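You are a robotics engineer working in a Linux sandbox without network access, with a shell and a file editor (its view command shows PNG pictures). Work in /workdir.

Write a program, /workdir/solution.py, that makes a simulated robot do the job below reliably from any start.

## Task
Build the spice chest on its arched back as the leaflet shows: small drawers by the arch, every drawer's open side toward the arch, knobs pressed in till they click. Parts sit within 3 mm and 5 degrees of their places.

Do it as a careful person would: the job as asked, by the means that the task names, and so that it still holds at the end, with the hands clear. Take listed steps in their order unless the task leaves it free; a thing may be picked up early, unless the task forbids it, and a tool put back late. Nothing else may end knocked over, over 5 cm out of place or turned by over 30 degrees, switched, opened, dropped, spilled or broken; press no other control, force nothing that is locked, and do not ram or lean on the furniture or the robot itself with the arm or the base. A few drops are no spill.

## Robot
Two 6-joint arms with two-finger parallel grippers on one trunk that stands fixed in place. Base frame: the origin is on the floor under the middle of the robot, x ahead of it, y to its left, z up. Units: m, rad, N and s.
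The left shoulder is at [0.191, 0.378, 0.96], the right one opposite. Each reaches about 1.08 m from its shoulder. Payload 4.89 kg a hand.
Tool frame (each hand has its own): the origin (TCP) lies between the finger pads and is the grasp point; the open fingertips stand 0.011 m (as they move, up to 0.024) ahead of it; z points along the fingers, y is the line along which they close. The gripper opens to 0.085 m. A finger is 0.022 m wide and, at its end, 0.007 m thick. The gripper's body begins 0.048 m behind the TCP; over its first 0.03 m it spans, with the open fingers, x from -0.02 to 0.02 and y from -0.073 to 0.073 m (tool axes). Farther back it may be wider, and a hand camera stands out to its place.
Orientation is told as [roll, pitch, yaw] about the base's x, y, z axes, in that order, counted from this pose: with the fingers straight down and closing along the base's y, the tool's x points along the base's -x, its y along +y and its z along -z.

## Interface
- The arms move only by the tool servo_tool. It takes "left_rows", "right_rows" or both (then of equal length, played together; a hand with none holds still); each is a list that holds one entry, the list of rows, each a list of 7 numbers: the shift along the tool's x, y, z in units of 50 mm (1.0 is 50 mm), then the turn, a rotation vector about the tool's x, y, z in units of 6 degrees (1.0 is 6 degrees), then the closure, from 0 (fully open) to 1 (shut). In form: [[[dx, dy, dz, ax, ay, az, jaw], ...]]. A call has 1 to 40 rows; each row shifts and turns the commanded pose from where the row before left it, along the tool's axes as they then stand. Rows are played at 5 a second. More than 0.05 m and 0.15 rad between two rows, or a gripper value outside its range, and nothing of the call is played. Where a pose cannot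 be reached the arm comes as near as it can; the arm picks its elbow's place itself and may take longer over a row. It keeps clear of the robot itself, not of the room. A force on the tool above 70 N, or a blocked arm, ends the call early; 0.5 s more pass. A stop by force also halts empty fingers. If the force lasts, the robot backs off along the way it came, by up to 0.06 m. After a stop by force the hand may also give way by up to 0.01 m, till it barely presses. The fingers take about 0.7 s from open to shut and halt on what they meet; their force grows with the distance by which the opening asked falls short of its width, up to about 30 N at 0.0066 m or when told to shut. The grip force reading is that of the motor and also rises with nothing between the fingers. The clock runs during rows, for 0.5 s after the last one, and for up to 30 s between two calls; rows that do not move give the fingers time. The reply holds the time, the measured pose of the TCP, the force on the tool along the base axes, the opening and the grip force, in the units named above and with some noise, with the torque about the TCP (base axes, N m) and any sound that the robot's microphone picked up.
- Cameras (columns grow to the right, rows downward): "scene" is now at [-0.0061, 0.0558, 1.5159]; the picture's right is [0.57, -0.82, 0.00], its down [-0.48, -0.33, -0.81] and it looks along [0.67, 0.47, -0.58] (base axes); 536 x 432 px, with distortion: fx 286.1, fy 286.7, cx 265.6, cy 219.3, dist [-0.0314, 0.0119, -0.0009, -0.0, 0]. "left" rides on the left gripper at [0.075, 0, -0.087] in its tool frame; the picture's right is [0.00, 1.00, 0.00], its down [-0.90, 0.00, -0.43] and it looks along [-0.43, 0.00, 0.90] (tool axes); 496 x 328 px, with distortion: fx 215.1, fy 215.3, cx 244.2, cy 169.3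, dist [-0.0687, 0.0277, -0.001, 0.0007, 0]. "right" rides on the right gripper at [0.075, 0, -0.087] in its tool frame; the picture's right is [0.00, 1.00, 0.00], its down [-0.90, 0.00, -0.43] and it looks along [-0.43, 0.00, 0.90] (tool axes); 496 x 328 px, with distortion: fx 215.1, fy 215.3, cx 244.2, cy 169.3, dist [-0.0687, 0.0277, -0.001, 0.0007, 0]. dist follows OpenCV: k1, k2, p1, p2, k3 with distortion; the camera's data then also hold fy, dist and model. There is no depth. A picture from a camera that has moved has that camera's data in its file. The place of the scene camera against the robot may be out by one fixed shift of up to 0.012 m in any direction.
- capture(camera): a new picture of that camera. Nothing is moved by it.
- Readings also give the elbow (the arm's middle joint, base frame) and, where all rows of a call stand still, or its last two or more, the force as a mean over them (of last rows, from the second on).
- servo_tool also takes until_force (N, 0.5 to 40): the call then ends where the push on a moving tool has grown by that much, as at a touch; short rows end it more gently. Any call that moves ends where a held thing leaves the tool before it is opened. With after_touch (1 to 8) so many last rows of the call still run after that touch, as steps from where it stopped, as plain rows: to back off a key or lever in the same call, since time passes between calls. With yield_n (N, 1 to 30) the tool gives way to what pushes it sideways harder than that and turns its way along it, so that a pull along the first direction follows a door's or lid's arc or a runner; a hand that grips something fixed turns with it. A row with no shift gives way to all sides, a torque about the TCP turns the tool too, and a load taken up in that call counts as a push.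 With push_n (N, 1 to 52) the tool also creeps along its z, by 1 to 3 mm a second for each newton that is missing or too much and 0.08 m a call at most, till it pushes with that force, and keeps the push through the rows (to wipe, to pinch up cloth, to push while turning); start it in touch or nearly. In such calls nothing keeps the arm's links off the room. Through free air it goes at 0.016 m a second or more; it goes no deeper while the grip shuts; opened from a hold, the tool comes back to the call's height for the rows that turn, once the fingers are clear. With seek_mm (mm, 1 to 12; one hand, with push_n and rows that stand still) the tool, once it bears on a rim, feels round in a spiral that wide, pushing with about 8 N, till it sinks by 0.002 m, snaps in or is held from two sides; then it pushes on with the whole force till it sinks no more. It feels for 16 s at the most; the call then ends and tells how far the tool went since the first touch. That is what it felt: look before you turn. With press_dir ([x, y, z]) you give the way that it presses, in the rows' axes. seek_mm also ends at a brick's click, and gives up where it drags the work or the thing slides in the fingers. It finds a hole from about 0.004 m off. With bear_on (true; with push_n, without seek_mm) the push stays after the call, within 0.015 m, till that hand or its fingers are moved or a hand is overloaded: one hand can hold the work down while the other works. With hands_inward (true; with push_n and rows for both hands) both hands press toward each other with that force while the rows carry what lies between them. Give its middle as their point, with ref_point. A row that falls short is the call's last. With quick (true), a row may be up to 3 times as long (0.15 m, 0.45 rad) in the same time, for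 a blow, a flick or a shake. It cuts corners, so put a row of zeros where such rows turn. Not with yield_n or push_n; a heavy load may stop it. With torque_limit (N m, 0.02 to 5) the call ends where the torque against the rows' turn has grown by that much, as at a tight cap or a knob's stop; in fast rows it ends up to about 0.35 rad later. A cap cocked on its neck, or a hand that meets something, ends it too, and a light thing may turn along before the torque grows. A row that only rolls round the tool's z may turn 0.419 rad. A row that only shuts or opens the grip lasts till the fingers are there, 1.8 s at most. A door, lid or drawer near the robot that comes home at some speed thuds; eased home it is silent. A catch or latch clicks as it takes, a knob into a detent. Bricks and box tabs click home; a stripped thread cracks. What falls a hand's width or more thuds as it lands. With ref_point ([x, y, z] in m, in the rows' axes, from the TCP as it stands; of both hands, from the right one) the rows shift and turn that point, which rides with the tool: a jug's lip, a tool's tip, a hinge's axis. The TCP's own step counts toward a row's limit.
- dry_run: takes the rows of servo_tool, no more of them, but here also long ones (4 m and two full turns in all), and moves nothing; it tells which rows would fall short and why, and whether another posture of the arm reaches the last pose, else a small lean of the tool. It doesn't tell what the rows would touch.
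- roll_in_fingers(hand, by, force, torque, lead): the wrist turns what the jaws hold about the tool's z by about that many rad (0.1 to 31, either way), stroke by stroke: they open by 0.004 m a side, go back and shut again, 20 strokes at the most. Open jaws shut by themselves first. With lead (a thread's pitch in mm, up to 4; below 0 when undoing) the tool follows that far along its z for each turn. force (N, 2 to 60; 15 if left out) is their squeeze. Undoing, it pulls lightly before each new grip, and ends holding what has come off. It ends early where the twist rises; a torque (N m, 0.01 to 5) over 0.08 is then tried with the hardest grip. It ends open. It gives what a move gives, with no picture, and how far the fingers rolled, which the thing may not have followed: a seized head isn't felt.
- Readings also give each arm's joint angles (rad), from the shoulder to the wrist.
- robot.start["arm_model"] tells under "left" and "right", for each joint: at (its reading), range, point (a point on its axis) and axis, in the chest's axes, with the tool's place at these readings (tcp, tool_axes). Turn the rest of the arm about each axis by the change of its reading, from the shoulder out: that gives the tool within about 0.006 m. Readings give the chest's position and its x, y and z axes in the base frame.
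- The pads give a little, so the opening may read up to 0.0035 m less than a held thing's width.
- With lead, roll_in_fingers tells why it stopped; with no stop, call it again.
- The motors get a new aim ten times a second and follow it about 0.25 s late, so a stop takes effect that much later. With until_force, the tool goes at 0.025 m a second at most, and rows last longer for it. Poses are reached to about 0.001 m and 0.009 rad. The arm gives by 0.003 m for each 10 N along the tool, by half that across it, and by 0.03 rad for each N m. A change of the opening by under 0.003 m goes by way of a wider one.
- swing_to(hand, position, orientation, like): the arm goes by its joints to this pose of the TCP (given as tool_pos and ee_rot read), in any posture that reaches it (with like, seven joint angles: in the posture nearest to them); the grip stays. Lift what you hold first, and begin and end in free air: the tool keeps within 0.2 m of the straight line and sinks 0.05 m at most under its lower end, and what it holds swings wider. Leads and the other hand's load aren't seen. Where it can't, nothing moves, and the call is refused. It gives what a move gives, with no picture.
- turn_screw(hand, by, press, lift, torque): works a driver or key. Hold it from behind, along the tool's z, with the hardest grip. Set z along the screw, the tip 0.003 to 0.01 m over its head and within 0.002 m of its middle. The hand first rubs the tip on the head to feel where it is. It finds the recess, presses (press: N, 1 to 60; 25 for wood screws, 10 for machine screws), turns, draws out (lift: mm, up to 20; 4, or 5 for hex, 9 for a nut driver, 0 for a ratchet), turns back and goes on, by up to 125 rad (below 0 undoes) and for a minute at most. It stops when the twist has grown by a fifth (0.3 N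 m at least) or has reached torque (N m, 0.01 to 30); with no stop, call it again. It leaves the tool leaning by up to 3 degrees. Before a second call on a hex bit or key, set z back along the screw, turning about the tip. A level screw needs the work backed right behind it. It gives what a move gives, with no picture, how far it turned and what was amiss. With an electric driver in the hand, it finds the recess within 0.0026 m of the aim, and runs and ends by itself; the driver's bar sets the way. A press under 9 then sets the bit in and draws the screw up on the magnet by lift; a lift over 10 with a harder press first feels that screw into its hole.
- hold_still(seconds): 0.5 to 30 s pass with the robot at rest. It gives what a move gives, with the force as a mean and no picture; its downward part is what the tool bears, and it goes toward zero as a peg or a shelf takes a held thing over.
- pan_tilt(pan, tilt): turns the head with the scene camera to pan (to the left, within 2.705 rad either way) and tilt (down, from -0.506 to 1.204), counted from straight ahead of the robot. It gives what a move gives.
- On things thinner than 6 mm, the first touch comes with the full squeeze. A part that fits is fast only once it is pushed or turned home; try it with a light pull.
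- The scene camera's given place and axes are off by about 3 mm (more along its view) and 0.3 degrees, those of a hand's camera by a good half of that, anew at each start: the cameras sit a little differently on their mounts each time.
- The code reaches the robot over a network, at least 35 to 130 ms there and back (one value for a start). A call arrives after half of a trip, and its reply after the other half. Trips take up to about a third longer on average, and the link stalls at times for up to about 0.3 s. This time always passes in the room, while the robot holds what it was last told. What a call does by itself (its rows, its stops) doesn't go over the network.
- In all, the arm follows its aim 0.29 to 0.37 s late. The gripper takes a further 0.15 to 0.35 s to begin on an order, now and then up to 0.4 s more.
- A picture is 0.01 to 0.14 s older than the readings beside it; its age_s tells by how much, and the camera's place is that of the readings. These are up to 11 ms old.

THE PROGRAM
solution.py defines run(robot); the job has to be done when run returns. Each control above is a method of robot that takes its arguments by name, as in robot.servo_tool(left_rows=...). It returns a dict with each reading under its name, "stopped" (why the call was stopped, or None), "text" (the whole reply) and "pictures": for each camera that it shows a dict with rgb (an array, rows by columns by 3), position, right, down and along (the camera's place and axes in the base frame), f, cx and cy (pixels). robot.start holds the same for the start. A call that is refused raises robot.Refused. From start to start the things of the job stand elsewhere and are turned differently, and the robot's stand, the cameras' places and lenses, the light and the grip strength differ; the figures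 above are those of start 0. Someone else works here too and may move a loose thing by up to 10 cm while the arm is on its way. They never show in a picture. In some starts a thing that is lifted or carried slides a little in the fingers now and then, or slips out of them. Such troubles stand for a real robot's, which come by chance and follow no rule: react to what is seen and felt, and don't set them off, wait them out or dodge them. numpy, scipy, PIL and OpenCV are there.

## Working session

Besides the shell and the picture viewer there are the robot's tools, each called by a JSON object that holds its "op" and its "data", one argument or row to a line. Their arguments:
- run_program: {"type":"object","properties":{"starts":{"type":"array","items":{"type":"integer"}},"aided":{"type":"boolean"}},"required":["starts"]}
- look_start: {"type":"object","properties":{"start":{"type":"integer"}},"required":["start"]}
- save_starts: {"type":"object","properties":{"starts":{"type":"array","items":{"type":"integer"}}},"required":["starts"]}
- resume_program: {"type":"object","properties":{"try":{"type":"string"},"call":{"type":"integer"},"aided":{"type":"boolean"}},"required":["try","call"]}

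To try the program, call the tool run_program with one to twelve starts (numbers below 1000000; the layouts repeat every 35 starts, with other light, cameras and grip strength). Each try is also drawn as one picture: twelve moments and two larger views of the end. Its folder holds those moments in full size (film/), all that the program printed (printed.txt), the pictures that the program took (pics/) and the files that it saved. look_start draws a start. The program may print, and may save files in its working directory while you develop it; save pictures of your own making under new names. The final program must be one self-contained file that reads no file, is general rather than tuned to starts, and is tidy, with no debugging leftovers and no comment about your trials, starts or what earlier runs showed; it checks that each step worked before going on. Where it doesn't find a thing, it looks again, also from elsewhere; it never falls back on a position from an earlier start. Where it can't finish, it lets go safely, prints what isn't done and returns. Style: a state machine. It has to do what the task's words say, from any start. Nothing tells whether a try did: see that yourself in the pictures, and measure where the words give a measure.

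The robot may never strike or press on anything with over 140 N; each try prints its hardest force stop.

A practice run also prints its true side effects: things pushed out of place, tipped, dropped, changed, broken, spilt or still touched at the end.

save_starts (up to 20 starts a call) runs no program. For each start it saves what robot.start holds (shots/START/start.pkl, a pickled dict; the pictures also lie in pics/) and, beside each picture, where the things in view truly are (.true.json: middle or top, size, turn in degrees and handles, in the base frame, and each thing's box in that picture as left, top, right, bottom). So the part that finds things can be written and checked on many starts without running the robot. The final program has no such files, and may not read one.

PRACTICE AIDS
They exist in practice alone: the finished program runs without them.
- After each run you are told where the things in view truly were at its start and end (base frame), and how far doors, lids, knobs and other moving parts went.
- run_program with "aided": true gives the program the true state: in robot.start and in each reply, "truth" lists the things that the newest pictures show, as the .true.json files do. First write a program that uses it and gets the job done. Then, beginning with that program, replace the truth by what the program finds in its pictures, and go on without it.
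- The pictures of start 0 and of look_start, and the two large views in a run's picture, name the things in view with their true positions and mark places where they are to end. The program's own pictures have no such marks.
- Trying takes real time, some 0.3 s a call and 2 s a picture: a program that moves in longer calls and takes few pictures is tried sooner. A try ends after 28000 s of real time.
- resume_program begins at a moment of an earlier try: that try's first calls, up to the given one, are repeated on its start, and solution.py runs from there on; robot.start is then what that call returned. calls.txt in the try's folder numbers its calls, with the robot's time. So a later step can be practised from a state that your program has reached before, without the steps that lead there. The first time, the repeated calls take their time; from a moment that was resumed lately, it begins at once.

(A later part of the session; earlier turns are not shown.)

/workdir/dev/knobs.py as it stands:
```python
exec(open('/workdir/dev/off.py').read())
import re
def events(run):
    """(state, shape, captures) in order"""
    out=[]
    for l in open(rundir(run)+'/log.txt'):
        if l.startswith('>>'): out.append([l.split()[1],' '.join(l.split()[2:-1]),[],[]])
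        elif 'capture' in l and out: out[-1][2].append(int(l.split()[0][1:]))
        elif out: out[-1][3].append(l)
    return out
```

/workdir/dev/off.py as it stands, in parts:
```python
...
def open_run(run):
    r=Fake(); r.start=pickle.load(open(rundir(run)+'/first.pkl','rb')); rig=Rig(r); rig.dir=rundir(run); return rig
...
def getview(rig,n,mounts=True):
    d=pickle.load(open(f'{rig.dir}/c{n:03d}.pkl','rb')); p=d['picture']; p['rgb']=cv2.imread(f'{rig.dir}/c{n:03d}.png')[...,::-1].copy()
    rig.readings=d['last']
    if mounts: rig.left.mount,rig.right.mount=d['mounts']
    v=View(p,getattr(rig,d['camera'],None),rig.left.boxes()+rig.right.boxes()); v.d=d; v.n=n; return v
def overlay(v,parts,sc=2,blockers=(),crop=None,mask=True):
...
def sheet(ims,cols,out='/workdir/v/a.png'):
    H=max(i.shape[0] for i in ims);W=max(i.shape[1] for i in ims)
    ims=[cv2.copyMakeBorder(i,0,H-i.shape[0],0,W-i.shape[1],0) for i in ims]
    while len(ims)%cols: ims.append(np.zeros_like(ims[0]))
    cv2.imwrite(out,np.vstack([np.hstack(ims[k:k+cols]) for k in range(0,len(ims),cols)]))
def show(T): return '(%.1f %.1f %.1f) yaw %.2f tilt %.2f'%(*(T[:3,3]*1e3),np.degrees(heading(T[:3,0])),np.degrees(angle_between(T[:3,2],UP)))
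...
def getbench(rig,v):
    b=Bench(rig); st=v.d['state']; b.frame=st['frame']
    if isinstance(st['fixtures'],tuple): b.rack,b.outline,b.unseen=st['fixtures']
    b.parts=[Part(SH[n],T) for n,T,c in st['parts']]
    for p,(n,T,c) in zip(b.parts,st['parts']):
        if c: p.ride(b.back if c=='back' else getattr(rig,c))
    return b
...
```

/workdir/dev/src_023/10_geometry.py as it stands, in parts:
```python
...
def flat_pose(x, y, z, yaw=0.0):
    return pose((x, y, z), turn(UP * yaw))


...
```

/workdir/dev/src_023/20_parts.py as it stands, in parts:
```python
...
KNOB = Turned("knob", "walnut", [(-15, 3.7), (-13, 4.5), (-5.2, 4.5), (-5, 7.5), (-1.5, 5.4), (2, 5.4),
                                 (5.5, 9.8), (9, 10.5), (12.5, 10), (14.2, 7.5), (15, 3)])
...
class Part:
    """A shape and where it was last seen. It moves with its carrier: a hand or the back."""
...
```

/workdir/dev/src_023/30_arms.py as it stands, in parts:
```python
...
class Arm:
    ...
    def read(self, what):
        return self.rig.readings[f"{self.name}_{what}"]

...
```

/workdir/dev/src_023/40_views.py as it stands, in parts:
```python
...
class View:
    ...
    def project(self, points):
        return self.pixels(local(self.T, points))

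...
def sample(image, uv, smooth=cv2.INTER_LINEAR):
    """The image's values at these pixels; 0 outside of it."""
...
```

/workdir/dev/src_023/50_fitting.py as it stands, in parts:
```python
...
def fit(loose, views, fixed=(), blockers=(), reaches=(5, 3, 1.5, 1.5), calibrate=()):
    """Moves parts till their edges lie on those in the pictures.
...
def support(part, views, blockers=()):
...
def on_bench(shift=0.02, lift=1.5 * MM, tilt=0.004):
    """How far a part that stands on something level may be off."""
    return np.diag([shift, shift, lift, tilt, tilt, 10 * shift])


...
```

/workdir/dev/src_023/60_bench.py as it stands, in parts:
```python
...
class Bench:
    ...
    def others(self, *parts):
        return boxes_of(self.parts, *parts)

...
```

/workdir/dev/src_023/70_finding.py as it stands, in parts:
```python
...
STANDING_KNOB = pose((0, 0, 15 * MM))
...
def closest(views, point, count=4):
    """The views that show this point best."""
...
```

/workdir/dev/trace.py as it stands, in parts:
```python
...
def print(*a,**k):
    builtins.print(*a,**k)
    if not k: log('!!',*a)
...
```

{"op": "run_program", "data": {
  "starts": [27,28,30,31,32,33,34,38,45,47,55,42],
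  "aided": true
}}

```text
start 27: the program ran to its end; ended at 774 s after 430 calls; force stops 0; side effects: none; picture: runs/023_start27/film.png
truly, at the start (base frame, m): arched chest back middle [0.833, 0.029, 0.75], turned -86.0 degrees; chest side middle [0.655, 0.262, 0.781], turned -180.0 degrees; chest side middle [0.7, 0.262, 0.781], turned -180.0 degrees; plain dovetailed board middle [0.745, 0.262, 0.781], turned -90.0 degrees; grooved dovetailed board middle [0.79, 0.262, 0.781], turned -90.0 degrees; chest shelf board middle [0.835, 0.262, 0.781], turned -90.0 degrees; chest divider middle [0.88, 0.307, 0.781], turned 0.0 degrees; chest divider middle [0.88, 0.217, 0.781], turned 0.0 degrees; wide spice drawer middle [0.644, -0.221, 0.775], turned -87.0 degrees; small spice drawer middle [0.73, -0.137, 0.775], turned 154.0 degrees; small spice drawer middle [0.776, -0.234, 0.775], turned 171.0 degrees; small spice drawer middle [0.68, -0.375, 0.775], turned 5.0 degrees; walnut drawer knob middle [0.883, -0.141, 0.755], turned -145.0 degrees; walnut drawer knob middle [0.942, -0.226, 0.755], turned -118.0 degrees; walnut drawer knob middle [0.913, -0.291, 0.755], turned 179.0 degrees; walnut drawer knob middle [0.839, -0.337, 0.755], turned 157.0 degrees
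truly, at the end (base frame, m): arched chest back middle [0.789, 0.014, 0.75], turned -85.0 degrees; chest side middle [0.781, -0.088, 0.784], turned 95.0 degrees; chest side middle [0.764, 0.112, 0.784], turned -85.0 degrees; plain dovetailed board middle [0.71, 0.007, 0.784], turned 95.0 degrees; grooved dovetailed board middle [0.835, 0.017, 0.784], turned -85.0 degrees; chest shelf board middle [0.773, 0.012, 0.784], turned -85.0 degrees; chest divider middle [0.805, -0.018, 0.784], turned 95.0 degrees; chest divider middle [0.8, 0.047, 0.784], turned -85.0 degrees; wide spice drawer middle [0.743, 0.01, 0.784], turned -85.0 degrees; small spice drawer middle [0.809, -0.051, 0.784], turned -85.0 degrees; small spice drawer middle [0.803, 0.015, 0.784], turned -85.0 degrees; small spice drawer middle [0.798, 0.08, 0.784], turned -86.0 degrees; walnut drawer knob middle [0.809, -0.051, 0.824], turned -140.0 degrees; walnut drawer knob middle [0.743, 0.01, 0.824], turned -115.0 degrees; walnut drawer knob middle [0.803, 0.015, 0.824], turned -177.0 degrees; walnut drawer knob middle [0.798, 0.08, 0.824], turned -173.0 degrees
The spice chest is built.

start 28: the program ran to its end; ended at 739 s after 416 calls; force stops 0; side effects: none; picture: runs/023_start28/film.png
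truly, at the start (base frame, m): arched chest back middle [0.78, 0.045, 0.75], turned -90.0 degrees; chest side middle [0.655, 0.312, 0.781], turned -180.0 degrees; chest side middle [0.7, 0.312, 0.781], turned -180.0 degrees; plain dovetailed board middle [0.745, 0.312, 0.781], turned -90.0 degrees; grooved dovetailed board middle [0.79, 0.312, 0.781], turned -90.0 degrees; chest shelf board middle [0.835, 0.312, 0.781], turned -90.0 degrees; chest divider middle [0.88, 0.357, 0.781], turned 0.0 degrees; chest divider middle [0.88, 0.267, 0.781], turned 0.0 degrees; wide spice drawer middle [0.67, -0.251, 0.775], turned -91.0 degrees; small spice drawer middle [0.636, 0.006, 0.775], turned -73.0 degrees; small spice drawer middle [0.763, -0.219, 0.775], turned -31.0 degrees; small spice drawer middle [0.698, -0.398, 0.775], turned 95.0 degrees; walnut drawer knob middle [0.935, -0.161, 0.755], turned 51.0 degrees; walnut drawer knob middle [0.845, -0.175, 0.767], turned -91.0 degrees; walnut drawer knob middle [0.906, -0.225, 0.755], turned -124.0 degrees; walnut drawer knob middle [0.859, -0.33, 0.755], turned 103.0 degrees
truly, at the end (base frame, m): arched chest back middle [0.779, 0.046, 0.75], turned -90.0 degrees; chest side middle [0.763, -0.054, 0.784], turned 90.0 degrees; chest side middle [0.762, 0.146, 0.784], turned -90.0 degrees; plain dovetailed board middle [0.7, 0.046, 0.784], turned 90.0 degrees; grooved dovetailed board middle [0.825, 0.047, 0.784], turned -90.0 degrees; chest shelf board middle [0.762, 0.046, 0.784], turned -90.0 degrees; chest divider middle [0.792, 0.079, 0.784], turned 90.0 degrees; chest divider middle [0.794, 0.014, 0.784], turned 90.0 degrees; wide spice drawer middle [0.731, 0.047, 0.784], turned -90.0 degrees; small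 spice drawer middle [0.793, 0.112, 0.784], turned -90.0 degrees; small spice drawer middle [0.792, 0.047, 0.784], turned -90.0 degrees; small spice drawer middle [0.793, -0.019, 0.784], turned -90.0 degrees; walnut drawer knob middle [0.731, 0.047, 0.824], turned 52.0 degrees; walnut drawer knob middle [0.793, 0.112, 0.824], turned -91.0 degrees; walnut drawer knob middle [0.792, 0.047, 0.824], turned -123.0 degrees; walnut drawer knob middle [0.793, -0.019, 0.824], turned 104.0 degrees
The spice chest is built.

start 30: the program ran to its end; ended at 851 s after 477 calls; force stops 0; side effects: none; picture: runs/023_start30/film.png
truly, at the start (base frame, m): arched chest back middle [0.769, 0.072, 0.75], turned -91.0 degrees; chest side middle [0.655, 0.312, 0.781], turned -180.0 degrees; chest side middle [0.7, 0.312, 0.781], turned -180.0 degrees; plain dovetailed board middle [0.745, 0.312, 0.781], turned -90.0 degrees; grooved dovetailed board middle [0.79, 0.312, 0.781], turned -90.0 degrees; chest shelf board middle [0.835, 0.312, 0.781], turned -90.0 degrees; chest divider middle [0.88, 0.357, 0.781], turned 0.0 degrees; chest divider middle [0.88, 0.267, 0.781], turned 0.0 degrees; wide spice drawer middle [0.663, -0.163, 0.775], turned -79.0 degrees; small spice drawer middle [0.77, -0.12, 0.775], turned -124.0 degrees; small spice drawer middle [0.773, -0.237, 0.775], turned 78.0 degrees; small spice drawer middle [0.731, -0.343, 0.775], turned 99.0 degrees; walnut drawer knob middle [0.857, -0.092, 0.748], turned 16.0 degrees; walnut drawer knob middle [0.901, -0.236, 0.755], turned 12.0 degrees; walnut drawer knob middle [0.933, -0.295, 0.755], turned -180.0 degrees; walnut drawer knob middle [0.858, -0.35, 0.755], turned 76.0 degrees
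truly, at the end (base frame, m): arched chest back middle [0.769, 0.071, 0.75], turned -91.0 degrees; chest side middle [0.75, -0.029, 0.784], turned 89.0 degrees; chest side middle [0.753, 0.171, 0.784], turned -91.0 degrees; plain dovetailed board middle [0.689, 0.071, 0.784], turned 89.0 degrees; grooved dovetailed board middle [0.814, 0.07, 0.784], turned -91.0 degrees; chest shelf board middle [0.752, 0.072, 0.784], turned -91.0 degrees; chest divider middle [0.783, 0.104, 0.784], turned -91.0 degrees; chest divider middle [0.782, 0.039, 0.784], turned 89.0 degrees; wide spice drawer middle [0.721, 0.072, 0.784], turned -91.0 degrees; small spice drawer middle [0.781, 0.005, 0.784], turned -91.0 degrees; small spice drawer middle [0.783, 0.071, 0.784], turned -91.0 degrees; small spice drawer middle [0.784, 0.137, 0.784], turned -91.0 degrees; walnut drawer knob middle [0.784, 0.137, 0.824], turned 8.0 degrees; walnut drawer knob middle [0.783, 0.071, 0.824], turned 12.0 degrees; walnut drawer knob middle [0.721, 0.072, 0.824], turned 179.0 degrees; walnut drawer knob middle [0.781, 0.005, 0.824], turned 77.0 degrees
select: there is no way to grip the plain dovetailed board
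select: there is no way to grip the plain dovetailed board
select: there is no way to grip the plain dovetailed board
select: there is no way to grip the plain dovetailed board
select: there is no way to grip the plain dovetailed board
Not done: 1 x plain dovetailed board

start 31: the program ran to its end; ended at 793 s after 451 calls; force stops 0; side effects: none; picture: runs/023_start31/film.png
truly, at the start (base frame, m): arched chest back middle [0.823, 0.121, 0.75], turned -85.0 degrees; chest side middle [0.655, 0.362, 0.781], turned -180.0 degrees; chest side middle [0.7, 0.362, 0.781], turned -180.0 degrees; plain dovetailed board middle [0.745, 0.362, 0.781], turned -90.0 degrees; grooved dovetailed board middle [0.79, 0.362, 0.781], turned -90.0 degrees; chest shelf board middle [0.835, 0.362, 0.781], turned -90.0 degrees; chest divider middle [0.88, 0.407, 0.781], turned 0.0 degrees; chest divider middle [0.88, 0.317, 0.781], turned 0.0 degrees; wide spice drawer middle [0.644, -0.162, 0.775], turned -86.0 degrees; small spice drawer middle [0.736, -0.068, 0.775], turned 27.0 degrees; small spice drawer middle [0.752, -0.185, 0.775], turned 116.0 degrees; small spice drawer middle [0.733, -0.329, 0.775], turned 102.0 degrees; walnut drawer knob middle [0.962, -0.114, 0.755], turned 135.0 degrees; walnut drawer knob middle [0.911, -0.154, 0.755], turned -134.0 degrees; walnut drawer knob middle [0.819, -0.201, 0.755], turned 70.0 degrees; walnut drawer knob middle [0.936, -0.276, 0.755], turned 15.0 degrees
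truly, at the end (base frame, m): arched chest back middle [0.702, 0.103, 0.75], turned -85.0 degrees; chest side middle [0.694, 0.002, 0.784], turned 95.0 degrees; chest side middle [0.676, 0.201, 0.784], turned -85.0 degrees; plain dovetailed board middle [0.623, 0.096, 0.784], turned 95.0 degrees; grooved dovetailed board middle [0.747, 0.107, 0.784], turned -85.0 degrees; chest shelf board middle [0.685, 0.102, 0.784], turned -85.0 degrees; chest divider middle [0.713, 0.138, 0.784], turned -85.0 degrees; chest divider middle [0.718, 0.072, 0.784], turned 95.0 degrees; wide spice drawer middle [0.655, 0.099, 0.784], turned -85.0 degrees; small spice drawer middle [0.722, 0.038, 0.784], turned -85.0 degrees; small spice drawer middle [0.716, 0.106, 0.784], turned -85.0 degrees; small spice drawer middle [0.71, 0.169, 0.784], turned -85.0 degrees; walnut drawer knob middle [0.655, 0.099, 0.824], turned 118.0 degrees; walnut drawer knob middle [0.722, 0.038, 0.824], turned -128.0 degrees; walnut drawer knob middle [0.71, 0.169, 0.824], turned 74.0 degrees; walnut drawer knob middle [0.716, 0.106, 0.824], turned 16.0 degrees
The spice chest is built.

start 32: the program ran to its end; ended at 283 s after 164 calls; force stops 0; side effects: none; picture: runs/023_start32/film.png
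truly, at the start (base frame, m): arched chest back middle [0.803, -0.037, 0.75], turned -70.0 degrees; chest side middle [0.655, 0.212, 0.781], turned -180.0 degrees; chest side middle [0.7, 0.212, 0.781], turned -180.0 degrees; plain dovetailed board middle [0.745, 0.212, 0.781], turned -90.0 degrees; grooved dovetailed board middle [0.79, 0.212, 0.781], turned -90.0 degrees; chest shelf board middle [0.835, 0.212, 0.781], turned -90.0 degrees; chest divider middle [0.88, 0.257, 0.781], turned 0.0 degrees; chest divider middle [0.88, 0.167, 0.781], turned 0.0 degrees; wide spice drawer middle [0.678, -0.324, 0.775], turned -81.0 degrees; small spice drawer middle [0.784, -0.219, 0.775], turned -100.0 degrees; small spice drawer middle [0.775, -0.358, 0.775], turned 87.0 degrees; small spice drawer middle [0.81, -0.52, 0.775], turned -9.0 degrees; walnut drawer knob middle [0.934, -0.215, 0.755], turned 95.0 degrees; walnut drawer knob middle [0.859, -0.277, 0.767], turned -90.0 degrees; walnut drawer knob middle [0.817, -0.321, 0.748], turned 75.0 degrees; walnut drawer knob middle [0.916, -0.395, 0.755], turned 162.0 degrees
truly, at the end (base frame, m): arched chest back middle [0.738, -0.053, 0.75], turned -69.0 degrees; chest side middle [0.758, -0.152, 0.784], turned 111.0 degrees; chest side middle [0.667, 0.078, 0.754], turned -80.0 degrees; plain dovetailed board middle [0.745, 0.212, 0.781], turned -90.0 degrees; grooved dovetailed board middle [0.79, 0.212, 0.781], turned -90.0 degrees; chest shelf board middle [0.835, 0.212, 0.781], turned -90.0 degrees; chest divider middle [0.88, 0.257, 0.781], turned 0.0 degrees; chest divider middle [0.88, 0.167, 0.781], turned 0.0 degrees; wide spice drawer middle [0.678, -0.324, 0.775], turned -81.0 degrees; small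 spice drawer middle [0.784, -0.219, 0.775], turned -100.0 degrees; small spice drawer middle [0.775, -0.358, 0.775], turned 87.0 degrees; small spice drawer middle [0.81, -0.52, 0.775], turned -9.0 degrees; walnut drawer knob middle [0.934, -0.215, 0.755], turned 95.0 degrees; walnut drawer knob middle [0.859, -0.277, 0.767], turned -90.0 degrees; walnut drawer knob middle [0.817, -0.321, 0.748], turned 75.0 degrees; walnut drawer knob middle [0.916, -0.395, 0.755], turned 162.0 degrees
select: there is no way to grip the side
select: there is no way to grip the side
select: there is no way to grip the side
select: there is no way to grip the side
select: there is no way to grip the side
Not done: 1 x side, 1 x plain dovetailed board, 1 x grooved dovetailed board, 1 x shelf, 2 x divider, 3 x small drawer, 1 x wide drawer, 4 x knob

start 33: the program ran to its end; ended at 850 s after 473 calls; force stops 0; side effects: none; picture: runs/023_start33/film.png
truly, at the start (base frame, m): arched chest back middle [0.738, 0.023, 0.75], turned -15.0 degrees; chest side middle [0.655, 0.262, 0.781], turned -180.0 degrees; chest side middle [0.7, 0.262, 0.781], turned -180.0 degrees; plain dovetailed board middle [0.745, 0.262, 0.781], turned -90.0 degrees; grooved dovetailed board middle [0.79, 0.262, 0.781], turned -90.0 degrees; chest shelf board middle [0.835, 0.262, 0.781], turned -90.0 degrees; chest divider middle [0.88, 0.307, 0.781], turned 0.0 degrees; chest divider middle [0.88, 0.217, 0.781], turned 0.0 degrees; wide spice drawer middle [0.675, -0.319, 0.775], turned -86.0 degrees; small spice drawer middle [0.684, -0.158, 0.775], turned -125.0 degrees; small spice drawer middle [0.748, -0.265, 0.775], turned 85.0 degrees; small spice drawer middle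 [0.756, -0.387, 0.775], turned -101.0 degrees; walnut drawer knob middle [0.906, -0.2, 0.755], turned 47.0 degrees; walnut drawer knob middle [0.97, -0.23, 0.755], turned 148.0 degrees; walnut drawer knob middle [0.901, -0.291, 0.755], turned 45.0 degrees; walnut drawer knob middle [0.879, -0.352, 0.755], turned 131.0 degrees
truly, at the end (base frame, m): arched chest back middle [0.738, 0.02, 0.75], turned -15.0 degrees; chest side middle [0.831, -0.022, 0.784], turned 165.0 degrees; chest side middle [0.637, 0.029, 0.784], turned -15.0 degrees; plain dovetailed board middle [0.718, -0.056, 0.784], turned -15.0 degrees; grooved dovetailed board middle [0.749, 0.064, 0.784], turned -15.0 degrees; chest shelf board middle [0.733, 0.004, 0.784], turned -15.0 degrees; chest divider middle [0.709, 0.041, 0.784], turned 165.0 degrees; chest divider middle [0.772, 0.024, 0.784], turned 165.0 degrees; wide spice drawer middle [0.726, -0.026, 0.784], turned -15.0 degrees; small spice drawer middle [0.678, 0.049, 0.784], turned -15.0 degrees; small spice drawer middle [0.804, 0.016, 0.784], turned -15.0 degrees; small spice drawer middle [0.74, 0.034, 0.784], turned -15.0 degrees; walnut drawer knob middle [0.74, 0.034, 0.824], turned 56.0 degrees; walnut drawer knob middle [0.726, -0.026, 0.824], turned 155.0 degrees; walnut drawer knob middle [0.804, 0.016, 0.824], turned 54.0 degrees; walnut drawer knob middle [0.678, 0.049, 0.824], turned 132.0 degrees
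carry: the right arm was stopped on its way
The spice chest is built.

start 34: the program ran to its end; ended at 825 s after 475 calls; force stops 0; side effects: none; picture: runs/023_start34/film.png
truly, at the start (base frame, m): arched chest back middle [0.807, 0.007, 0.75], turned -89.0 degrees; chest side middle [0.655, 0.262, 0.781], turned -180.0 degrees; chest side middle [0.7, 0.262, 0.781], turned -180.0 degrees; plain dovetailed board middle [0.745, 0.262, 0.781], turned -90.0 degrees; grooved dovetailed board middle [0.79, 0.262, 0.781], turned -90.0 degrees; chest shelf board middle [0.835, 0.262, 0.781], turned -90.0 degrees; chest divider middle [0.88, 0.307, 0.781], turned 0.0 degrees; chest divider middle [0.88, 0.217, 0.781], turned 0.0 degrees; wide spice drawer middle [0.659, -0.233, 0.775], turned -92.0 degrees; small spice drawer middle [0.768, -0.166, 0.775], turned 139.0 degrees; small spice drawer middle [0.759, -0.291, 0.775], turned 108.0 degrees; small spice drawer middle [0.77, -0.447, 0.775], turned 145.0 degrees; walnut drawer knob middle [0.915, -0.185, 0.755], turned -97.0 degrees; walnut drawer knob middle [0.753, -0.247, 0.748], turned 92.0 degrees; walnut drawer knob middle [0.902, -0.31, 0.755], turned -103.0 degrees; walnut drawer knob middle [0.881, -0.421, 0.755], turned 136.0 degrees
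truly, at the end (base frame, m): arched chest back middle [0.715, 0.006, 0.75], turned -89.0 degrees; chest side middle [0.699, -0.094, 0.784], turned 91.0 degrees; chest side middle [0.696, 0.106, 0.784], turned -89.0 degrees; plain dovetailed board middle [0.635, 0.004, 0.784], turned -89.0 degrees; grooved dovetailed board middle [0.76, 0.007, 0.784], turned -89.0 degrees; chest shelf board middle [0.697, 0.006, 0.784], turned -89.0 degrees; chest divider middle [0.728, 0.039, 0.784], turned -89.0 degrees; chest divider middle [0.729, -0.026, 0.784], turned -89.0 degrees; wide spice drawer middle [0.667, 0.006, 0.784], turned -89.0 degrees; small spice drawer middle [0.73, -0.059, 0.784], turned -89.0 degrees; small spice drawer middle [0.727, 0.072, 0.784], turned -89.0 degrees; small spice drawer middle [0.728, 0.007, 0.784], turned -89.0 degrees; walnut drawer knob middle [0.667, 0.006, 0.824], turned -35.0 degrees; walnut drawer knob middle [0.727, 0.072, 0.824], turned 75.0 degrees; walnut drawer knob middle [0.728, 0.007, 0.824], turned -101.0 degrees; walnut drawer knob middle [0.73, -0.059, 0.824], turned 138.0 degrees
carry: the right arm was stopped on its way
The spice chest is built.

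start 38: the program ran to its end; ended at 1540 s after 989 calls; force stops 0; side effects: none; picture: runs/023_start38/film.png
truly, at the start (base frame, m): arched chest back middle [0.888, 0.063, 0.75], turned -3.0 degrees; chest side middle [0.705, 0.312, 0.781], turned -180.0 degrees; chest side middle [0.75, 0.312, 0.781], turned -180.0 degrees; plain dovetailed board middle [0.795, 0.312, 0.781], turned -90.0 degrees; grooved dovetailed board middle [0.84, 0.312, 0.781], turned -90.0 degrees; chest shelf board middle [0.885, 0.312, 0.781], turned -90.0 degrees; chest divider middle [0.93, 0.357, 0.781], turned 0.0 degrees; chest divider middle [0.93, 0.267, 0.781], turned 0.0 degrees; wide spice drawer middle [0.702, -0.193, 0.775], turned -96.0 degrees; small spice drawer middle [0.703, 0.006, 0.775], turned -81.0 degrees; small spice drawer middle [0.821, -0.192, 0.775], turned 177.0 degrees; small spice drawer middle [0.802, -0.338, 0.775], turned 152.0 degrees; walnut drawer knob middle [0.965, -0.111, 0.755], turned 159.0 degrees; walnut drawer knob middle [0.977, -0.16, 0.755], turned -118.0 degrees; walnut drawer knob middle [0.865, -0.27, 0.755], turned 96.0 degrees; walnut drawer knob middle [0.938, -0.348, 0.755], turned -9.0 degrees
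truly, at the end (base frame, m): arched chest back middle [0.763, 0.079, 0.75], turned -12.0 degrees; chest side middle [0.857, 0.042, 0.784], turned 169.0 degrees; chest side middle [0.661, 0.082, 0.784], turned -12.0 degrees; plain dovetailed board middle [0.747, 0.001, 0.784], turned 169.0 degrees; grooved dovetailed board middle [0.771, 0.123, 0.784], turned -11.0 degrees; chest shelf board middle [0.759, 0.062, 0.784], turned -11.0 degrees; chest divider middle [0.733, 0.098, 0.784], turned -11.0 degrees; chest divider middle [0.797, 0.086, 0.784], turned 169.0 degrees; wide spice drawer middle [0.753, 0.033, 0.784], turned -11.0 degrees; small spice drawer middle [0.702, 0.105, 0.784], turned -11.0 degrees; small spice drawer middle [0.765, 0.092, 0.784], turned -11.0 degrees; small spice drawer middle [0.83, 0.079, 0.784], turned -11.0 degrees; walnut drawer knob middle [0.702, 0.105, 0.824], turned 148.0 degrees; walnut drawer knob middle [0.765, 0.092, 0.824], turned 107.0 degrees; walnut drawer knob middle [0.938, -0.348, 0.755], turned -9.0 degrees
draw_near: the arched back is no longer where it was
survey: the knob is not to be found
survey: the knob is not to be found
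survey: the knob is not to be found
survey: the knob is not to be found
survey: the knob is not to be found
survey: the knob is not to be found
Not done: 1 x knob

start 45: the program ran to its end; ended at 798 s after 480 calls; force stops 0; side effects: none; picture: runs/023_start45/film.png
truly, at the start (base frame, m): arched chest back middle [0.813, 0.072, 0.75], turned -82.0 degrees; chest side middle [0.705, 0.312, 0.781], turned -180.0 degrees; chest side middle [0.75, 0.312, 0.781], turned -180.0 degrees; plain dovetailed board middle [0.795, 0.312, 0.781], turned -90.0 degrees; grooved dovetailed board middle [0.84, 0.312, 0.781], turned -90.0 degrees; chest shelf board middle [0.885, 0.312, 0.781], turned -90.0 degrees; chest divider middle [0.93, 0.357, 0.781], turned 0.0 degrees; chest divider middle [0.93, 0.267, 0.781], turned 0.0 degrees; wide spice drawer middle [0.697, -0.217, 0.775], turned -90.0 degrees; small spice drawer middle [0.807, -0.145, 0.775], turned -84.0 degrees; small spice drawer middle [0.795, -0.282, 0.775], turned -53.0 degrees; small spice drawer middle [0.83, -0.377, 0.775], turned -146.0 degrees; walnut drawer knob middle [0.962, -0.15, 0.755], turned -73.0 degrees; walnut drawer knob middle [0.886, -0.142, 0.767], turned -91.0 degrees; walnut drawer knob middle [0.964, -0.237, 0.755], turned -76.0 degrees; walnut drawer knob middle [0.958, -0.362, 0.755], turned 157.0 degrees
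truly, at the end (base frame, m): arched chest back middle [0.752, 0.055, 0.75], turned -82.0 degrees; chest side middle [0.748, -0.047, 0.784], turned 98.0 degrees; chest side middle [0.721, 0.152, 0.784], turned -82.0 degrees; plain dovetailed board middle [0.673, 0.044, 0.784], turned 98.0 degrees; grooved dovetailed board middle [0.797, 0.061, 0.784], turned -82.0 degrees; chest shelf board middle [0.734, 0.053, 0.784], turned -82.0 degrees; chest divider middle [0.76, 0.089, 0.784], turned 98.0 degrees; chest divider middle [0.77, 0.024, 0.784], turned -82.0 degrees; wide spice drawer middle [0.705, 0.048, 0.784], turned -82.0 degrees; small spice drawer middle [0.775, -0.008, 0.784], turned -82.0 degrees; small spice drawer middle [0.756, 0.121, 0.784], turned -83.0 degrees; small spice drawer middle [0.764, 0.056, 0.784], turned -82.0 degrees; walnut drawer knob middle [0.764, 0.056, 0.824], turned -66.0 degrees; walnut drawer knob middle [0.756, 0.121, 0.824], turned -83.0 degrees; walnut drawer knob middle [0.705, 0.048, 0.824], turned 53.0 degrees; walnut drawer knob middle [0.775, -0.008, 0.824], turned 165.0 degrees
carry: the left arm was stopped on its way
carry: the right arm was stopped on its way
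The spice chest is built.

start 47: the program ran to its end; ended at 933 s after 522 calls; force stops 0; side effects: none; picture: runs/023_start47/film.png
truly, at the start (base frame, m): arched chest back middle [0.78, 0.116, 0.75], turned 179.0 degrees; chest side middle [0.655, 0.362, 0.781], turned -180.0 degrees; chest side middle [0.7, 0.362, 0.781], turned -180.0 degrees; plain dovetailed board middle [0.745, 0.362, 0.781], turned -90.0 degrees; grooved dovetailed board middle [0.79, 0.362, 0.781], turned -90.0 degrees; chest shelf board middle [0.835, 0.362, 0.781], turned -90.0 degrees; chest divider middle [0.88, 0.407, 0.781], turned 0.0 degrees; chest divider middle [0.88, 0.317, 0.781], turned 0.0 degrees; wide spice drawer middle [0.66, -0.209, 0.775], turned -80.0 degrees; small spice drawer middle [0.753, -0.033, 0.775], turned -119.0 degrees; small spice drawer middle [0.766, -0.181, 0.775], turned 87.0 degrees; small spice drawer middle [0.825, -0.363, 0.775], turned 83.0 degrees; walnut drawer knob middle [0.881, -0.097, 0.748], turned 39.0 degrees; walnut drawer knob middle [0.9, -0.148, 0.755], turned 71.0 degrees; walnut drawer knob middle [0.945, -0.174, 0.755], turned -149.0 degrees; walnut drawer knob middle [0.868, -0.259, 0.748], turned 174.0 degrees
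truly, at the end (base frame, m): arched chest back middle [0.749, 0.128, 0.75], turned 179.0 degrees; chest side middle [0.649, 0.147, 0.784], turned -1.0 degrees; chest side middle [0.849, 0.144, 0.784], turned 179.0 degrees; plain dovetailed board middle [0.749, 0.207, 0.784], turned 179.0 degrees; grooved dovetailed board middle [0.748, 0.083, 0.784], turned 179.0 degrees; chest shelf board middle [0.749, 0.145, 0.784], turned 179.0 degrees; chest divider middle [0.782, 0.114, 0.784], turned 179.0 degrees; chest divider middle [0.716, 0.115, 0.784], turned 179.0 degrees; wide spice drawer middle [0.75, 0.176, 0.784], turned 179.0 degrees; small spice drawer middle [0.814, 0.113, 0.784], turned 179.0 degrees; small spice drawer middle [0.75, 0.115, 0.784], turned 179.0 degrees; small spice drawer middle [0.684, 0.116, 0.784], turned 179.0 degrees; walnut drawer knob middle [0.75, 0.176, 0.824], turned -12.0 degrees; walnut drawer knob middle [0.684, 0.116, 0.824], turned 70.0 degrees; walnut drawer knob middle [0.75, 0.115, 0.824], turned -149.0 degrees; walnut drawer knob middle [0.814, 0.113, 0.824], turned -102.0 degrees
carry: the right arm was stopped on its way
align: it is not clear which way round the wide drawer is
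The spice chest is built.

start 55: the program ran to its end; ended at 829 s after 461 calls; force stops 0; side effects: none; picture: runs/023_start55/film.png
truly, at the start (base frame, m): arched chest back middle [0.877, 0.008, 0.75], turned -87.0 degrees; chest side middle [0.705, 0.262, 0.781], turned -180.0 degrees; chest side middle [0.75, 0.262, 0.781], turned -180.0 degrees; plain dovetailed board middle [0.795, 0.262, 0.781], turned -90.0 degrees; grooved dovetailed board middle [0.84, 0.262, 0.781], turned -90.0 degrees; chest shelf board middle [0.885, 0.262, 0.781], turned -90.0 degrees; chest divider middle [0.93, 0.307, 0.781], turned 0.0 degrees; chest divider middle [0.93, 0.217, 0.781], turned 0.0 degrees; wide spice drawer middle [0.716, -0.195, 0.775], turned 94.0 degrees; small spice drawer middle [0.808, -0.161, 0.775], turned -97.0 degrees; small spice drawer middle [0.803, -0.274, 0.775], turned 107.0 degrees; small spice drawer middle [0.757, -0.387, 0.775], turned 17.0 degrees; walnut drawer knob middle [0.928, -0.135, 0.755], turned 75.0 degrees; walnut drawer knob middle [0.997, -0.268, 0.755], turned -58.0 degrees; walnut drawer knob middle [0.91, -0.283, 0.767], turned -88.0 degrees; walnut drawer knob middle [0.967, -0.363, 0.755], turned -173.0 degrees
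truly, at the end (base frame, m): arched chest back middle [0.742, 0.008, 0.75], turned -87.0 degrees; chest side middle [0.731, -0.093, 0.784], turned 93.0 degrees; chest side middle [0.719, 0.107, 0.784], turned -86.0 degrees; plain dovetailed board middle [0.663, 0.003, 0.784], turned -87.0 degrees; grooved dovetailed board middle [0.788, 0.011, 0.784], turned -87.0 degrees; chest shelf board middle [0.725, 0.007, 0.784], turned -87.0 degrees; chest divider middle [0.757, -0.024, 0.784], turned -86.0 degrees; chest divider middle [0.753, 0.041, 0.784], turned 93.0 degrees; wide spice drawer middle [0.695, 0.005, 0.784], turned -86.0 degrees; small spice drawer middle [0.755, 0.008, 0.784], turned -86.0 degrees; small spice drawer middle [0.76, -0.057, 0.784], turned -86.0 degrees; small spice drawer middle [0.753, 0.074, 0.784], turned -87.0 degrees; walnut drawer knob middle [0.76, -0.057, 0.824], turned 79.0 degrees; walnut drawer knob middle [0.695, 0.005, 0.824], turned -55.0 degrees; walnut drawer knob middle [0.753, 0.074, 0.824], turned -84.0 degrees; walnut drawer knob middle [0.755, 0.008, 0.824], turned -168.0 degrees
select: there is no way to grip the knob
The spice chest is built.

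start 42: the program ran to its end; ended at 825 s after 479 calls; force stops 0; side effects: none; picture: runs/023_start42/film.png
truly, at the start (base frame, m): arched chest back middle [0.828, -0.03, 0.75], turned -179.0 degrees; chest side middle [0.655, 0.212, 0.781], turned -180.0 degrees; chest side middle [0.7, 0.212, 0.781], turned -180.0 degrees; plain dovetailed board middle [0.745, 0.212, 0.781], turned -90.0 degrees; grooved dovetailed board middle [0.79, 0.212, 0.781], turned -90.0 degrees; chest shelf board middle [0.835, 0.212, 0.781], turned -90.0 degrees; chest divider middle [0.88, 0.257, 0.781], turned 0.0 degrees; chest divider middle [0.88, 0.167, 0.781], turned 0.0 degrees; wide spice drawer middle [0.658, -0.28, 0.775], turned 72.0 degrees; small spice drawer middle [0.774, -0.209, 0.775], turned 38.0 degrees; small spice drawer middle [0.765, -0.333, 0.775], turned 68.0 degrees; small spice drawer middle [0.777, -0.438, 0.775], turned -156.0 degrees; walnut drawer knob middle [0.897, -0.241, 0.755], turned 107.0 degrees; walnut drawer knob middle [0.9, -0.288, 0.755], turned 105.0 degrees; walnut drawer knob middle [0.892, -0.338, 0.755], turned 71.0 degrees; walnut drawer knob middle [0.903, -0.382, 0.748], turned -92.0 degrees
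truly, at the end (base frame, m): arched chest back middle [0.736, -0.03, 0.75], turned -179.0 degrees; chest side middle [0.636, -0.015, 0.784], turned 1.0 degrees; chest side middle [0.836, -0.012, 0.784], turned -179.0 degrees; plain dovetailed board middle [0.734, 0.049, 0.784], turned -179.0 degrees; grooved dovetailed board middle [0.736, -0.076, 0.784], turned -179.0 degrees; chest shelf board middle [0.735, -0.013, 0.784], turned -179.0 degrees; chest divider middle [0.769, -0.043, 0.784], turned -179.0 degrees; chest divider middle [0.703, -0.044, 0.784], turned 1.0 degrees; wide spice drawer middle [0.736, 0.018, 0.784], turned -179.0 degrees; small spice drawer middle [0.671, -0.044, 0.784], turned -179.0 degrees; small spice drawer middle [0.802, -0.042, 0.784], turned -179.0 degrees; small spice drawer middle [0.737, -0.044, 0.784], turned -179.0 degrees; walnut drawer knob middle [0.671, -0.044, 0.824], turned 108.0 degrees; walnut drawer knob middle [0.737, -0.044, 0.824], turned 105.0 degrees; walnut drawer knob middle [0.802, -0.042, 0.824], turned 73.0 degrees; walnut drawer knob middle [0.736, 0.018, 0.824], turned 10.0 degrees
pick: the knob is no longer where it was
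The spice chest is built.
```

```bash
cd /workdir
echo == 30; grep -v '^  #' runs/023_start30/log.txt | grep -B6 -A16 "None \[" | cut -c1-150 | head -40; echo == 32;  grep -v '^  #' runs/023_start32/log.txt | sed -n '/>> check/,$p' | cut -c1-170 | head -40
```

```text
== 30
>> check None cpu31
   sits knob 0.8 [-0.4 0.1 0.8]mm [-0 1 -0]mrad sup 0.83 64 chest 0.74
>> choose None cpu32
>> inspect None cpu32
   sits side 0.0 [-0.0 -0.5 -0.0]mm [1 0 0]mrad sup 0.84 478 chest 0.78
   sits side 0.2 [-0.1 -0.1 0.2]mm [-3 0 -2]mrad sup 0.85 462 chest 0.78
   sits plain do None [-4.6 0.7 0.9]mm [14 1 -3]mrad sup 0.87 558 chest 0.78
   sits grooved  -0.0 [-1.5 0.7 -0.3]mm [-2 -3 -9]mrad sup 0.75 395 chest 0.78
   sits shelf -0.1 [-0.2 0.2 -0.4]mm [-1 -4 6]mrad sup 0.68 415 chest 0.78
   sits divider 0.1 [0.1 0.5 0.1]mm [-1 1 -1]mrad sup 0.81 168 chest 0.78
   sits divider -0.2 [-0.4 -0.1 -0.2]mm [0 -1 1]mrad sup 0.76 132 chest 0.78
   sits small dr -0.3 [-0.2 0.5 -0.6]mm [-1 -11 -1]mrad sup 0.69 212 chest 0.78
   sits small dr -1.2 [0.9 -0.4 -1.3]mm [-9 -3 -6]mrad sup 0.72 203 chest 0.78
   sits small dr -0.6 [-0.4 0.8 -0.6]mm [-3 -1 -4]mrad sup 0.74 205 chest 0.78
   sits wide dra 0.9 [-0.2 1.2 0.4]mm [17 6 1]mrad sup 0.73 672 chest 0.78
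   sits knob 0.8 [-0.5 -0.9 0.8]mm [0 -0 -0]mrad sup 0.97 104 chest 0.78
   sits knob 0.5 [-0.4 -0.7 0.5]mm [1 -0 0]mrad sup 0.96 98 chest 0.78
   sits knob 0.6 [1.0 0.3 0.5]mm [-0 1 0]mrad sup 0.96 102 chest 0.78
   sits knob 0.5 [-0.4 0.1 0.5]mm [-0 1 -0]mrad sup 0.95 112 chest 0.78
>> choose plain dovetailed board cpu35
>> survey plain dovetailed board cpu35
   found plain dovetailed board (689.0 71.2 784.8) yaw -90.94 tilt 0.37
>> choose plain dovetailed board cpu36
== 32
>> check side cpu10
   sits side -0.1 [0.0 -0.1 -0.1]mm [-4 -0 3]mrad sup 0.86 325 chest 0.84
>> choose side cpu10
>> select side cpu10
>> pick side cpu10
   grasped side left cost 0.00 (699.2 211.8 781.2) yaw 89.82 tilt 0.29 w 0.0117 [0.1 -0.2 0.1]mm [0 0 -3]mrad sup 0.96 123
>> dispatch side cpu11
>> carry side cpu11
>> align side cpu11
   at [5.4 -10.5 11.0]mm [-26 190 -5]mrad slid [2.5 -0.4 -16.6]mm [-31 192 -2]mrad chest (718.4 -50.1 749.1) yaw -69.95 sup 0.67 376 0.91 708
   orient flip False [   0.   -177.5   -12.45 -165.11] (675.4 51.9 795.0) yaw -160.37 tilt 10.99
>> enter side cpu12
   h [0.1 0.7 6.3]mm [0 4 2]mrad 
   at [-2.6 -9.2 -0.1]mm [6 1 -16]mrad slid [1.3 -0.5 -22.8]mm [-25 189 2]mrad chest (721.6 -59.5 749.1) yaw -68.63 sup 0.90 327 0.93 262
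>> slide_home side cpu12
   h [-2.6 -9.2 -0.1]mm [6 1 -16]mrad 
   h [-2.6 -9.1 -0.1]mm [6 1 -18]mrad *
>> check plain dovetailed board cpu12
   sits side 8.9 [0.9 -1.8 8.8]mm [40 1 -3]mrad sup 0.38 479 chest 0.98
>> choose plain dovetailed board cpu12
>> inspect plain dovetailed board cpu12
   sits side -0.0 [0.1 -0.0 -0.1]mm [1 -2 0]mrad sup 0.92 749 chest 0.63
   sits side None [4.0 -3.1 11.9]mm [-21 174 1]mrad sup 0.32 683 chest 0.63
>> choose side cpu13
>> survey side cpu13
   found side (801.7 197.1 781.1) yaw 89.74 tilt 0.01
   orient flip False [ 0.   -5.28 -0.61 -4.94] (801.7 197.1 781.1) yaw 89.74 tilt 0.01
>> choose side cpu16
>> select side cpu16
!! select: there is no way to grip the side
>> recover side cpu17
>> choose side cpu17
>> survey side cpu17
   found side (667.0 77.7 754.2) yaw -164.32 tilt 78.94
   orient flip True [   0.   -167.56   -2.2  -165.69] (667.0 77.7 754.2) yaw 15.68 tilt 101.06
>> choose side cpu25
>> select side cpu25
!! select: there is no way to grip the side
>> recover side cpu25
>> choose side cpu25
```

```bash
cd /workdir && echo == 38; grep -v '^  #' runs/023_start38/log.txt | sed -n '/>> select knob/,$p' | cut -c1-150 | grep -v "^>> \(choose\|disp\|carry\|select\|enter\|slide\|align\)" | grep -v "sits [^k]" | head -50
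```

```text
== 38
>> pick knob cpu29
   grasped knob right cost 0.19 (965.0 -111.3 754.2) yaw -0.38 tilt 0.22 w 0.0204 [-0.5 0.2 0.0]mm [-0 0 -0]mrad sup 0.75 44
   at [0.0 -2.1 27.0]mm [-5 8 6]mrad slid [-0.2 -0.0 -0.2]mm [-2 8 -0]mrad chest (759.0 62.0 748.1) yaw -11.38  sup 0.62 56 0.76 2835
   h [0.4 -0.1 2.4]mm [6 -2 -1]mrad 
   h [0.3 -0.1 0.5]mm [6 0 -1]mrad 
   h [0.5 0.4 0.4]mm [9 -4 -3]mrad 
>> check knob cpu30
   sits knob 0.8 [0.3 0.5 0.8]mm [-0 1 0]mrad sup 0.78 60 chest 0.75
>> survey knob cpu30
   found knob (977.0 -160.0 754.2) yaw 0.15 tilt 0.00
>> pick knob cpu40
   grasped knob right cost 0.19 (977.4 -160.5 754.2) yaw 0.53 tilt 0.11 w 0.021 [0.3 0.1 0.0]mm [-0 0 -0]mrad sup 0.69 44
   at [0.6 0.1 27.2]mm [-2 11 1]mrad slid [-1.4 -0.2 0.1]mm [-3 13 -0]mrad chest (758.9 61.8 748.3) yaw -11.32  sup 0.60 53 0.75 2677
   h [0.6 -0.5 1.8]mm [1 3 2]mrad 
   h [0.7 0.1 0.5]mm [3 1 -0]mrad *
   h [0.6 0.1 0.3]mm [3 -2 -0]mrad 
>> check knob cpu41
   sits knob 0.4 [0.7 0.5 0.4]mm [-0 1 0]mrad sup 0.75 62 chest 0.76
>> survey knob cpu42
   found knob (864.7 -269.6 754.3) yaw -0.12 tilt 0.01
>> pick knob cpu51
   grasped knob right cost 0.00 (864.6 -269.7 754.3) yaw 0.11 tilt 0.00 w 0.0208 [-0.1 -0.2 0.0]mm [0 0 0]mrad sup 0.63 44
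   at [1.3 0.6 26.7]mm [2 16 -2]mrad slid [0.1 0.2 0.3]mm [0 16 -0]mrad chest (758.9 61.6 748.3) yaw -11.38  sup 0.66 54 0.75 2831
   h [-0.1 0.1 1.4]mm [-2 2 -2]mrad 
   h [-0.0 0.3 0.4]mm [-0 2 -0]mrad 
   h [0.5 0.3 0.3]mm [-0 -1 -2]mrad 
>> check knob cpu51
   sits knob 0.5 [0.3 0.6 0.5]mm [-0 0 0]mrad sup 0.76 64 chest 0.75
>> survey knob cpu52
!! survey: the knob is not to be found
>> recover knob cpu61
>> survey knob cpu61
!! survey: the knob is not to be found
>> recover knob cpu70
>> survey knob cpu70
!! survey: the knob is not to be found
>> recover knob cpu78
>> survey knob cpu78
!! survey: the knob is not to be found
>> recover knob cpu88
>> survey knob cpu88
!! survey: the knob is not to be found
>> recover knob cpu96
>> survey knob cpu96
!! survey: the knob is not to be found
>> recover knob cpu106
>> withdraw knob cpu106
!! Not done: 1 x knob
```

```bash
cd /workdir && sed -n '/>> check/,$p' runs/023_start32/log.txt | sed -n '/grasped/,$p' | head -34 | cut -c1-175; cat > /tmp/t.py <<'EOF'
exec(open('dev/knobs.py').read())
rig=open_run('023_start38'); ev=[e for e in events('023_start38') if e[0]=='survey' and e[2]]
vs=[getview(rig,n) for n in ev[-1][2][:9]]; b=getbench(rig,vs[0])
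true=Part(KNOB,flat_pose(.938,-.348,b.z)@STANDING_KNOB); vs=closest(vs,true.p,4); fit({true:on_bench(.02,.0005)},vs); print(show(true.T),support(true,vs,b.others()))
ims=[overlay(v,b.parts+[true],sc=5,crop=(true.p,300),mask=False) for v in vs]
for v in vs:
    m=cv2.resize((v.maps['walnut']*255).astype(np.uint8),None,fx=5,fy=5); u=((v.project(true.p)+.5)*5); ims.append(cv2.cvtColor(cv2.getRectSubPix(m,(300,300),tuple(map(float,u)))[::-1,::-1].copy(),8))
    print(sample(v.rgb,v.project(true.p+np.array([[0,0,.009],[0,0,0],[0,.04,-.015]]))).tolist())
sheet(ims,4)
EOF
python3 /tmp/t.py
```

```text
   grasped side left cost 0.00 (699.2 211.8 781.2) yaw 89.82 tilt 0.29 w 0.0117 [0.1 -0.2 0.1]mm [0 0 -3]mrad sup 0.96 123
  #83 t140.5 r193 Lx4 [0.7002,0.2122,0.8367] [-0.005,0.002,-1.574] F[0.8,-0.6,-0.8] w0.0117   
>> dispatch side cpu11
>> carry side cpu11
  #84 t145.3 r202 Lx19 [0.6778,0.0524,0.8425] [-0.002,0.004,0.346] F[0.2,1.3,0.5] w0.0117   
>> align side cpu11
  #85 t147.5 r207 Rx6 [0.69,-0.0648,0.9135] [-0.002,-0.777,1.67] F[0.2,-0.5,0.1] w0.0851   
  #86 capture right
  #87 t152.4 r218 Rx19 [0.5901,0.0214,0.8534] [0.005,-1.128,0.364] F[0.11,0.0,0.43] w0.0851   
  #88 capture right
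  #89 t157.4 r231 Rx19 [0.69,-0.0651,0.9136] [0.002,-0.773,1.667] F[0.4,-1.2,-0.1] w0.0851   
  #90 capture left
   at [5.4 -10.5 11.0]mm [-26 190 -5]mrad slid [2.5 -0.4 -16.6]mm [-31 192 -2]mrad chest (718.4 -50.1 749.1) yaw -69.95 sup 0.67 376 0.91 708
   orient flip False [   0.   -177.5   -12.45 -165.11] (675.4 51.9 795.0) yaw -160.37 tilt 10.99
>> enter side cpu12
  #91 t159.5 r244 Lx3 [0.6952,0.0491,0.8451] [-0.03,0.191,0.351] F[-0.2,0.5,-0.3] w0.0117   
  #92 t160.5 r246 Lx1 [0.694,0.0485,0.8447] [-0.03,0.189,0.351] F[-0.8,1.4,-0.3] w0.0117   
  #93 t163.4 r254 Lx11 [0.6945,0.0482,0.8366] [-0.032,0.188,0.351] F[-0.9,0.3,2.0] w0.0117 {'until_force': 8}  
   h [0.1 0.7 6.3]mm [0 4 2]mrad 
  #94 capture left
  #95 capture right
   at [-2.6 -9.2 -0.1]mm [6 1 -16]mrad slid [1.3 -0.5 -22.8]mm [-25 189 2]mrad chest (721.6 -59.5 749.1) yaw -68.63 sup 0.90 327 0.93 262
>> slide_home side cpu12
  #96 t164.7 r259 Lx1 [0.6945,0.0482,0.8366] [-0.032,0.188,0.351] F[-1.5,1.0,6.3] w0.0117 {'until_force': 9}  
   h [-2.6 -9.2 -0.1]mm [6 1 -16]mrad 
  #97 t166.4 r262 Lx5 [0.6946,0.0481,0.8366] [-0.032,0.188,0.349] F[-0.7,0.1,1.8] w0.0117 {'until_force': 7} stopped in row 5 (left hand): the force on the tool changed by as 
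   h [-2.6 -9.1 -0.1]mm [6 1 -18]mrad *
  #98 t167.9 r265 Lx2 [0.6946,0.0481,0.8366] [-0.032,0.188,0.349] F[0.01,0.05,0.02] w0.0245   
  #99 t170.1 r267 Lx7 [0.7,0.0508,0.8956] [-0.032,0.188,0.349] F[0.3,0.4,-0.1] w0.0245   
>> check plain dovetailed board cpu12
  #100 capture left
  #101 capture right
   sits side 8.9 [0.9 -1.8 8.8]mm [40 1 -3]mrad sup 0.38 479 chest 0.98
>> choose plain dovetailed board cpu12
(937.8 -348.1 754.2) yaw 0.24 tilt 0.00 Support(share=0.6069438449061364, count=176)
[[143.365234375, 122.94921875, 101.60546875], [122.390625, 103.390625, 85.41796875], [102.80859375, 129.12109375, 117.935546875]]
[[142.6875, 124.609375, 106.0625], [146.98046875, 126.9375, 107.03125], [122.4609375, 145.57421875, 134.625]]
[[131.625, 117.1875, 102.94140625], [96.365234375, 79.3125, 62.59375], [238.5625, 245.125, 216.3125]]
[[138.279296875, 122.173828125, 105.3203125], [74.8232421875, 58.5732421875, 41.841796875], [250.9921875, 254.296875, 226.8125]]
```

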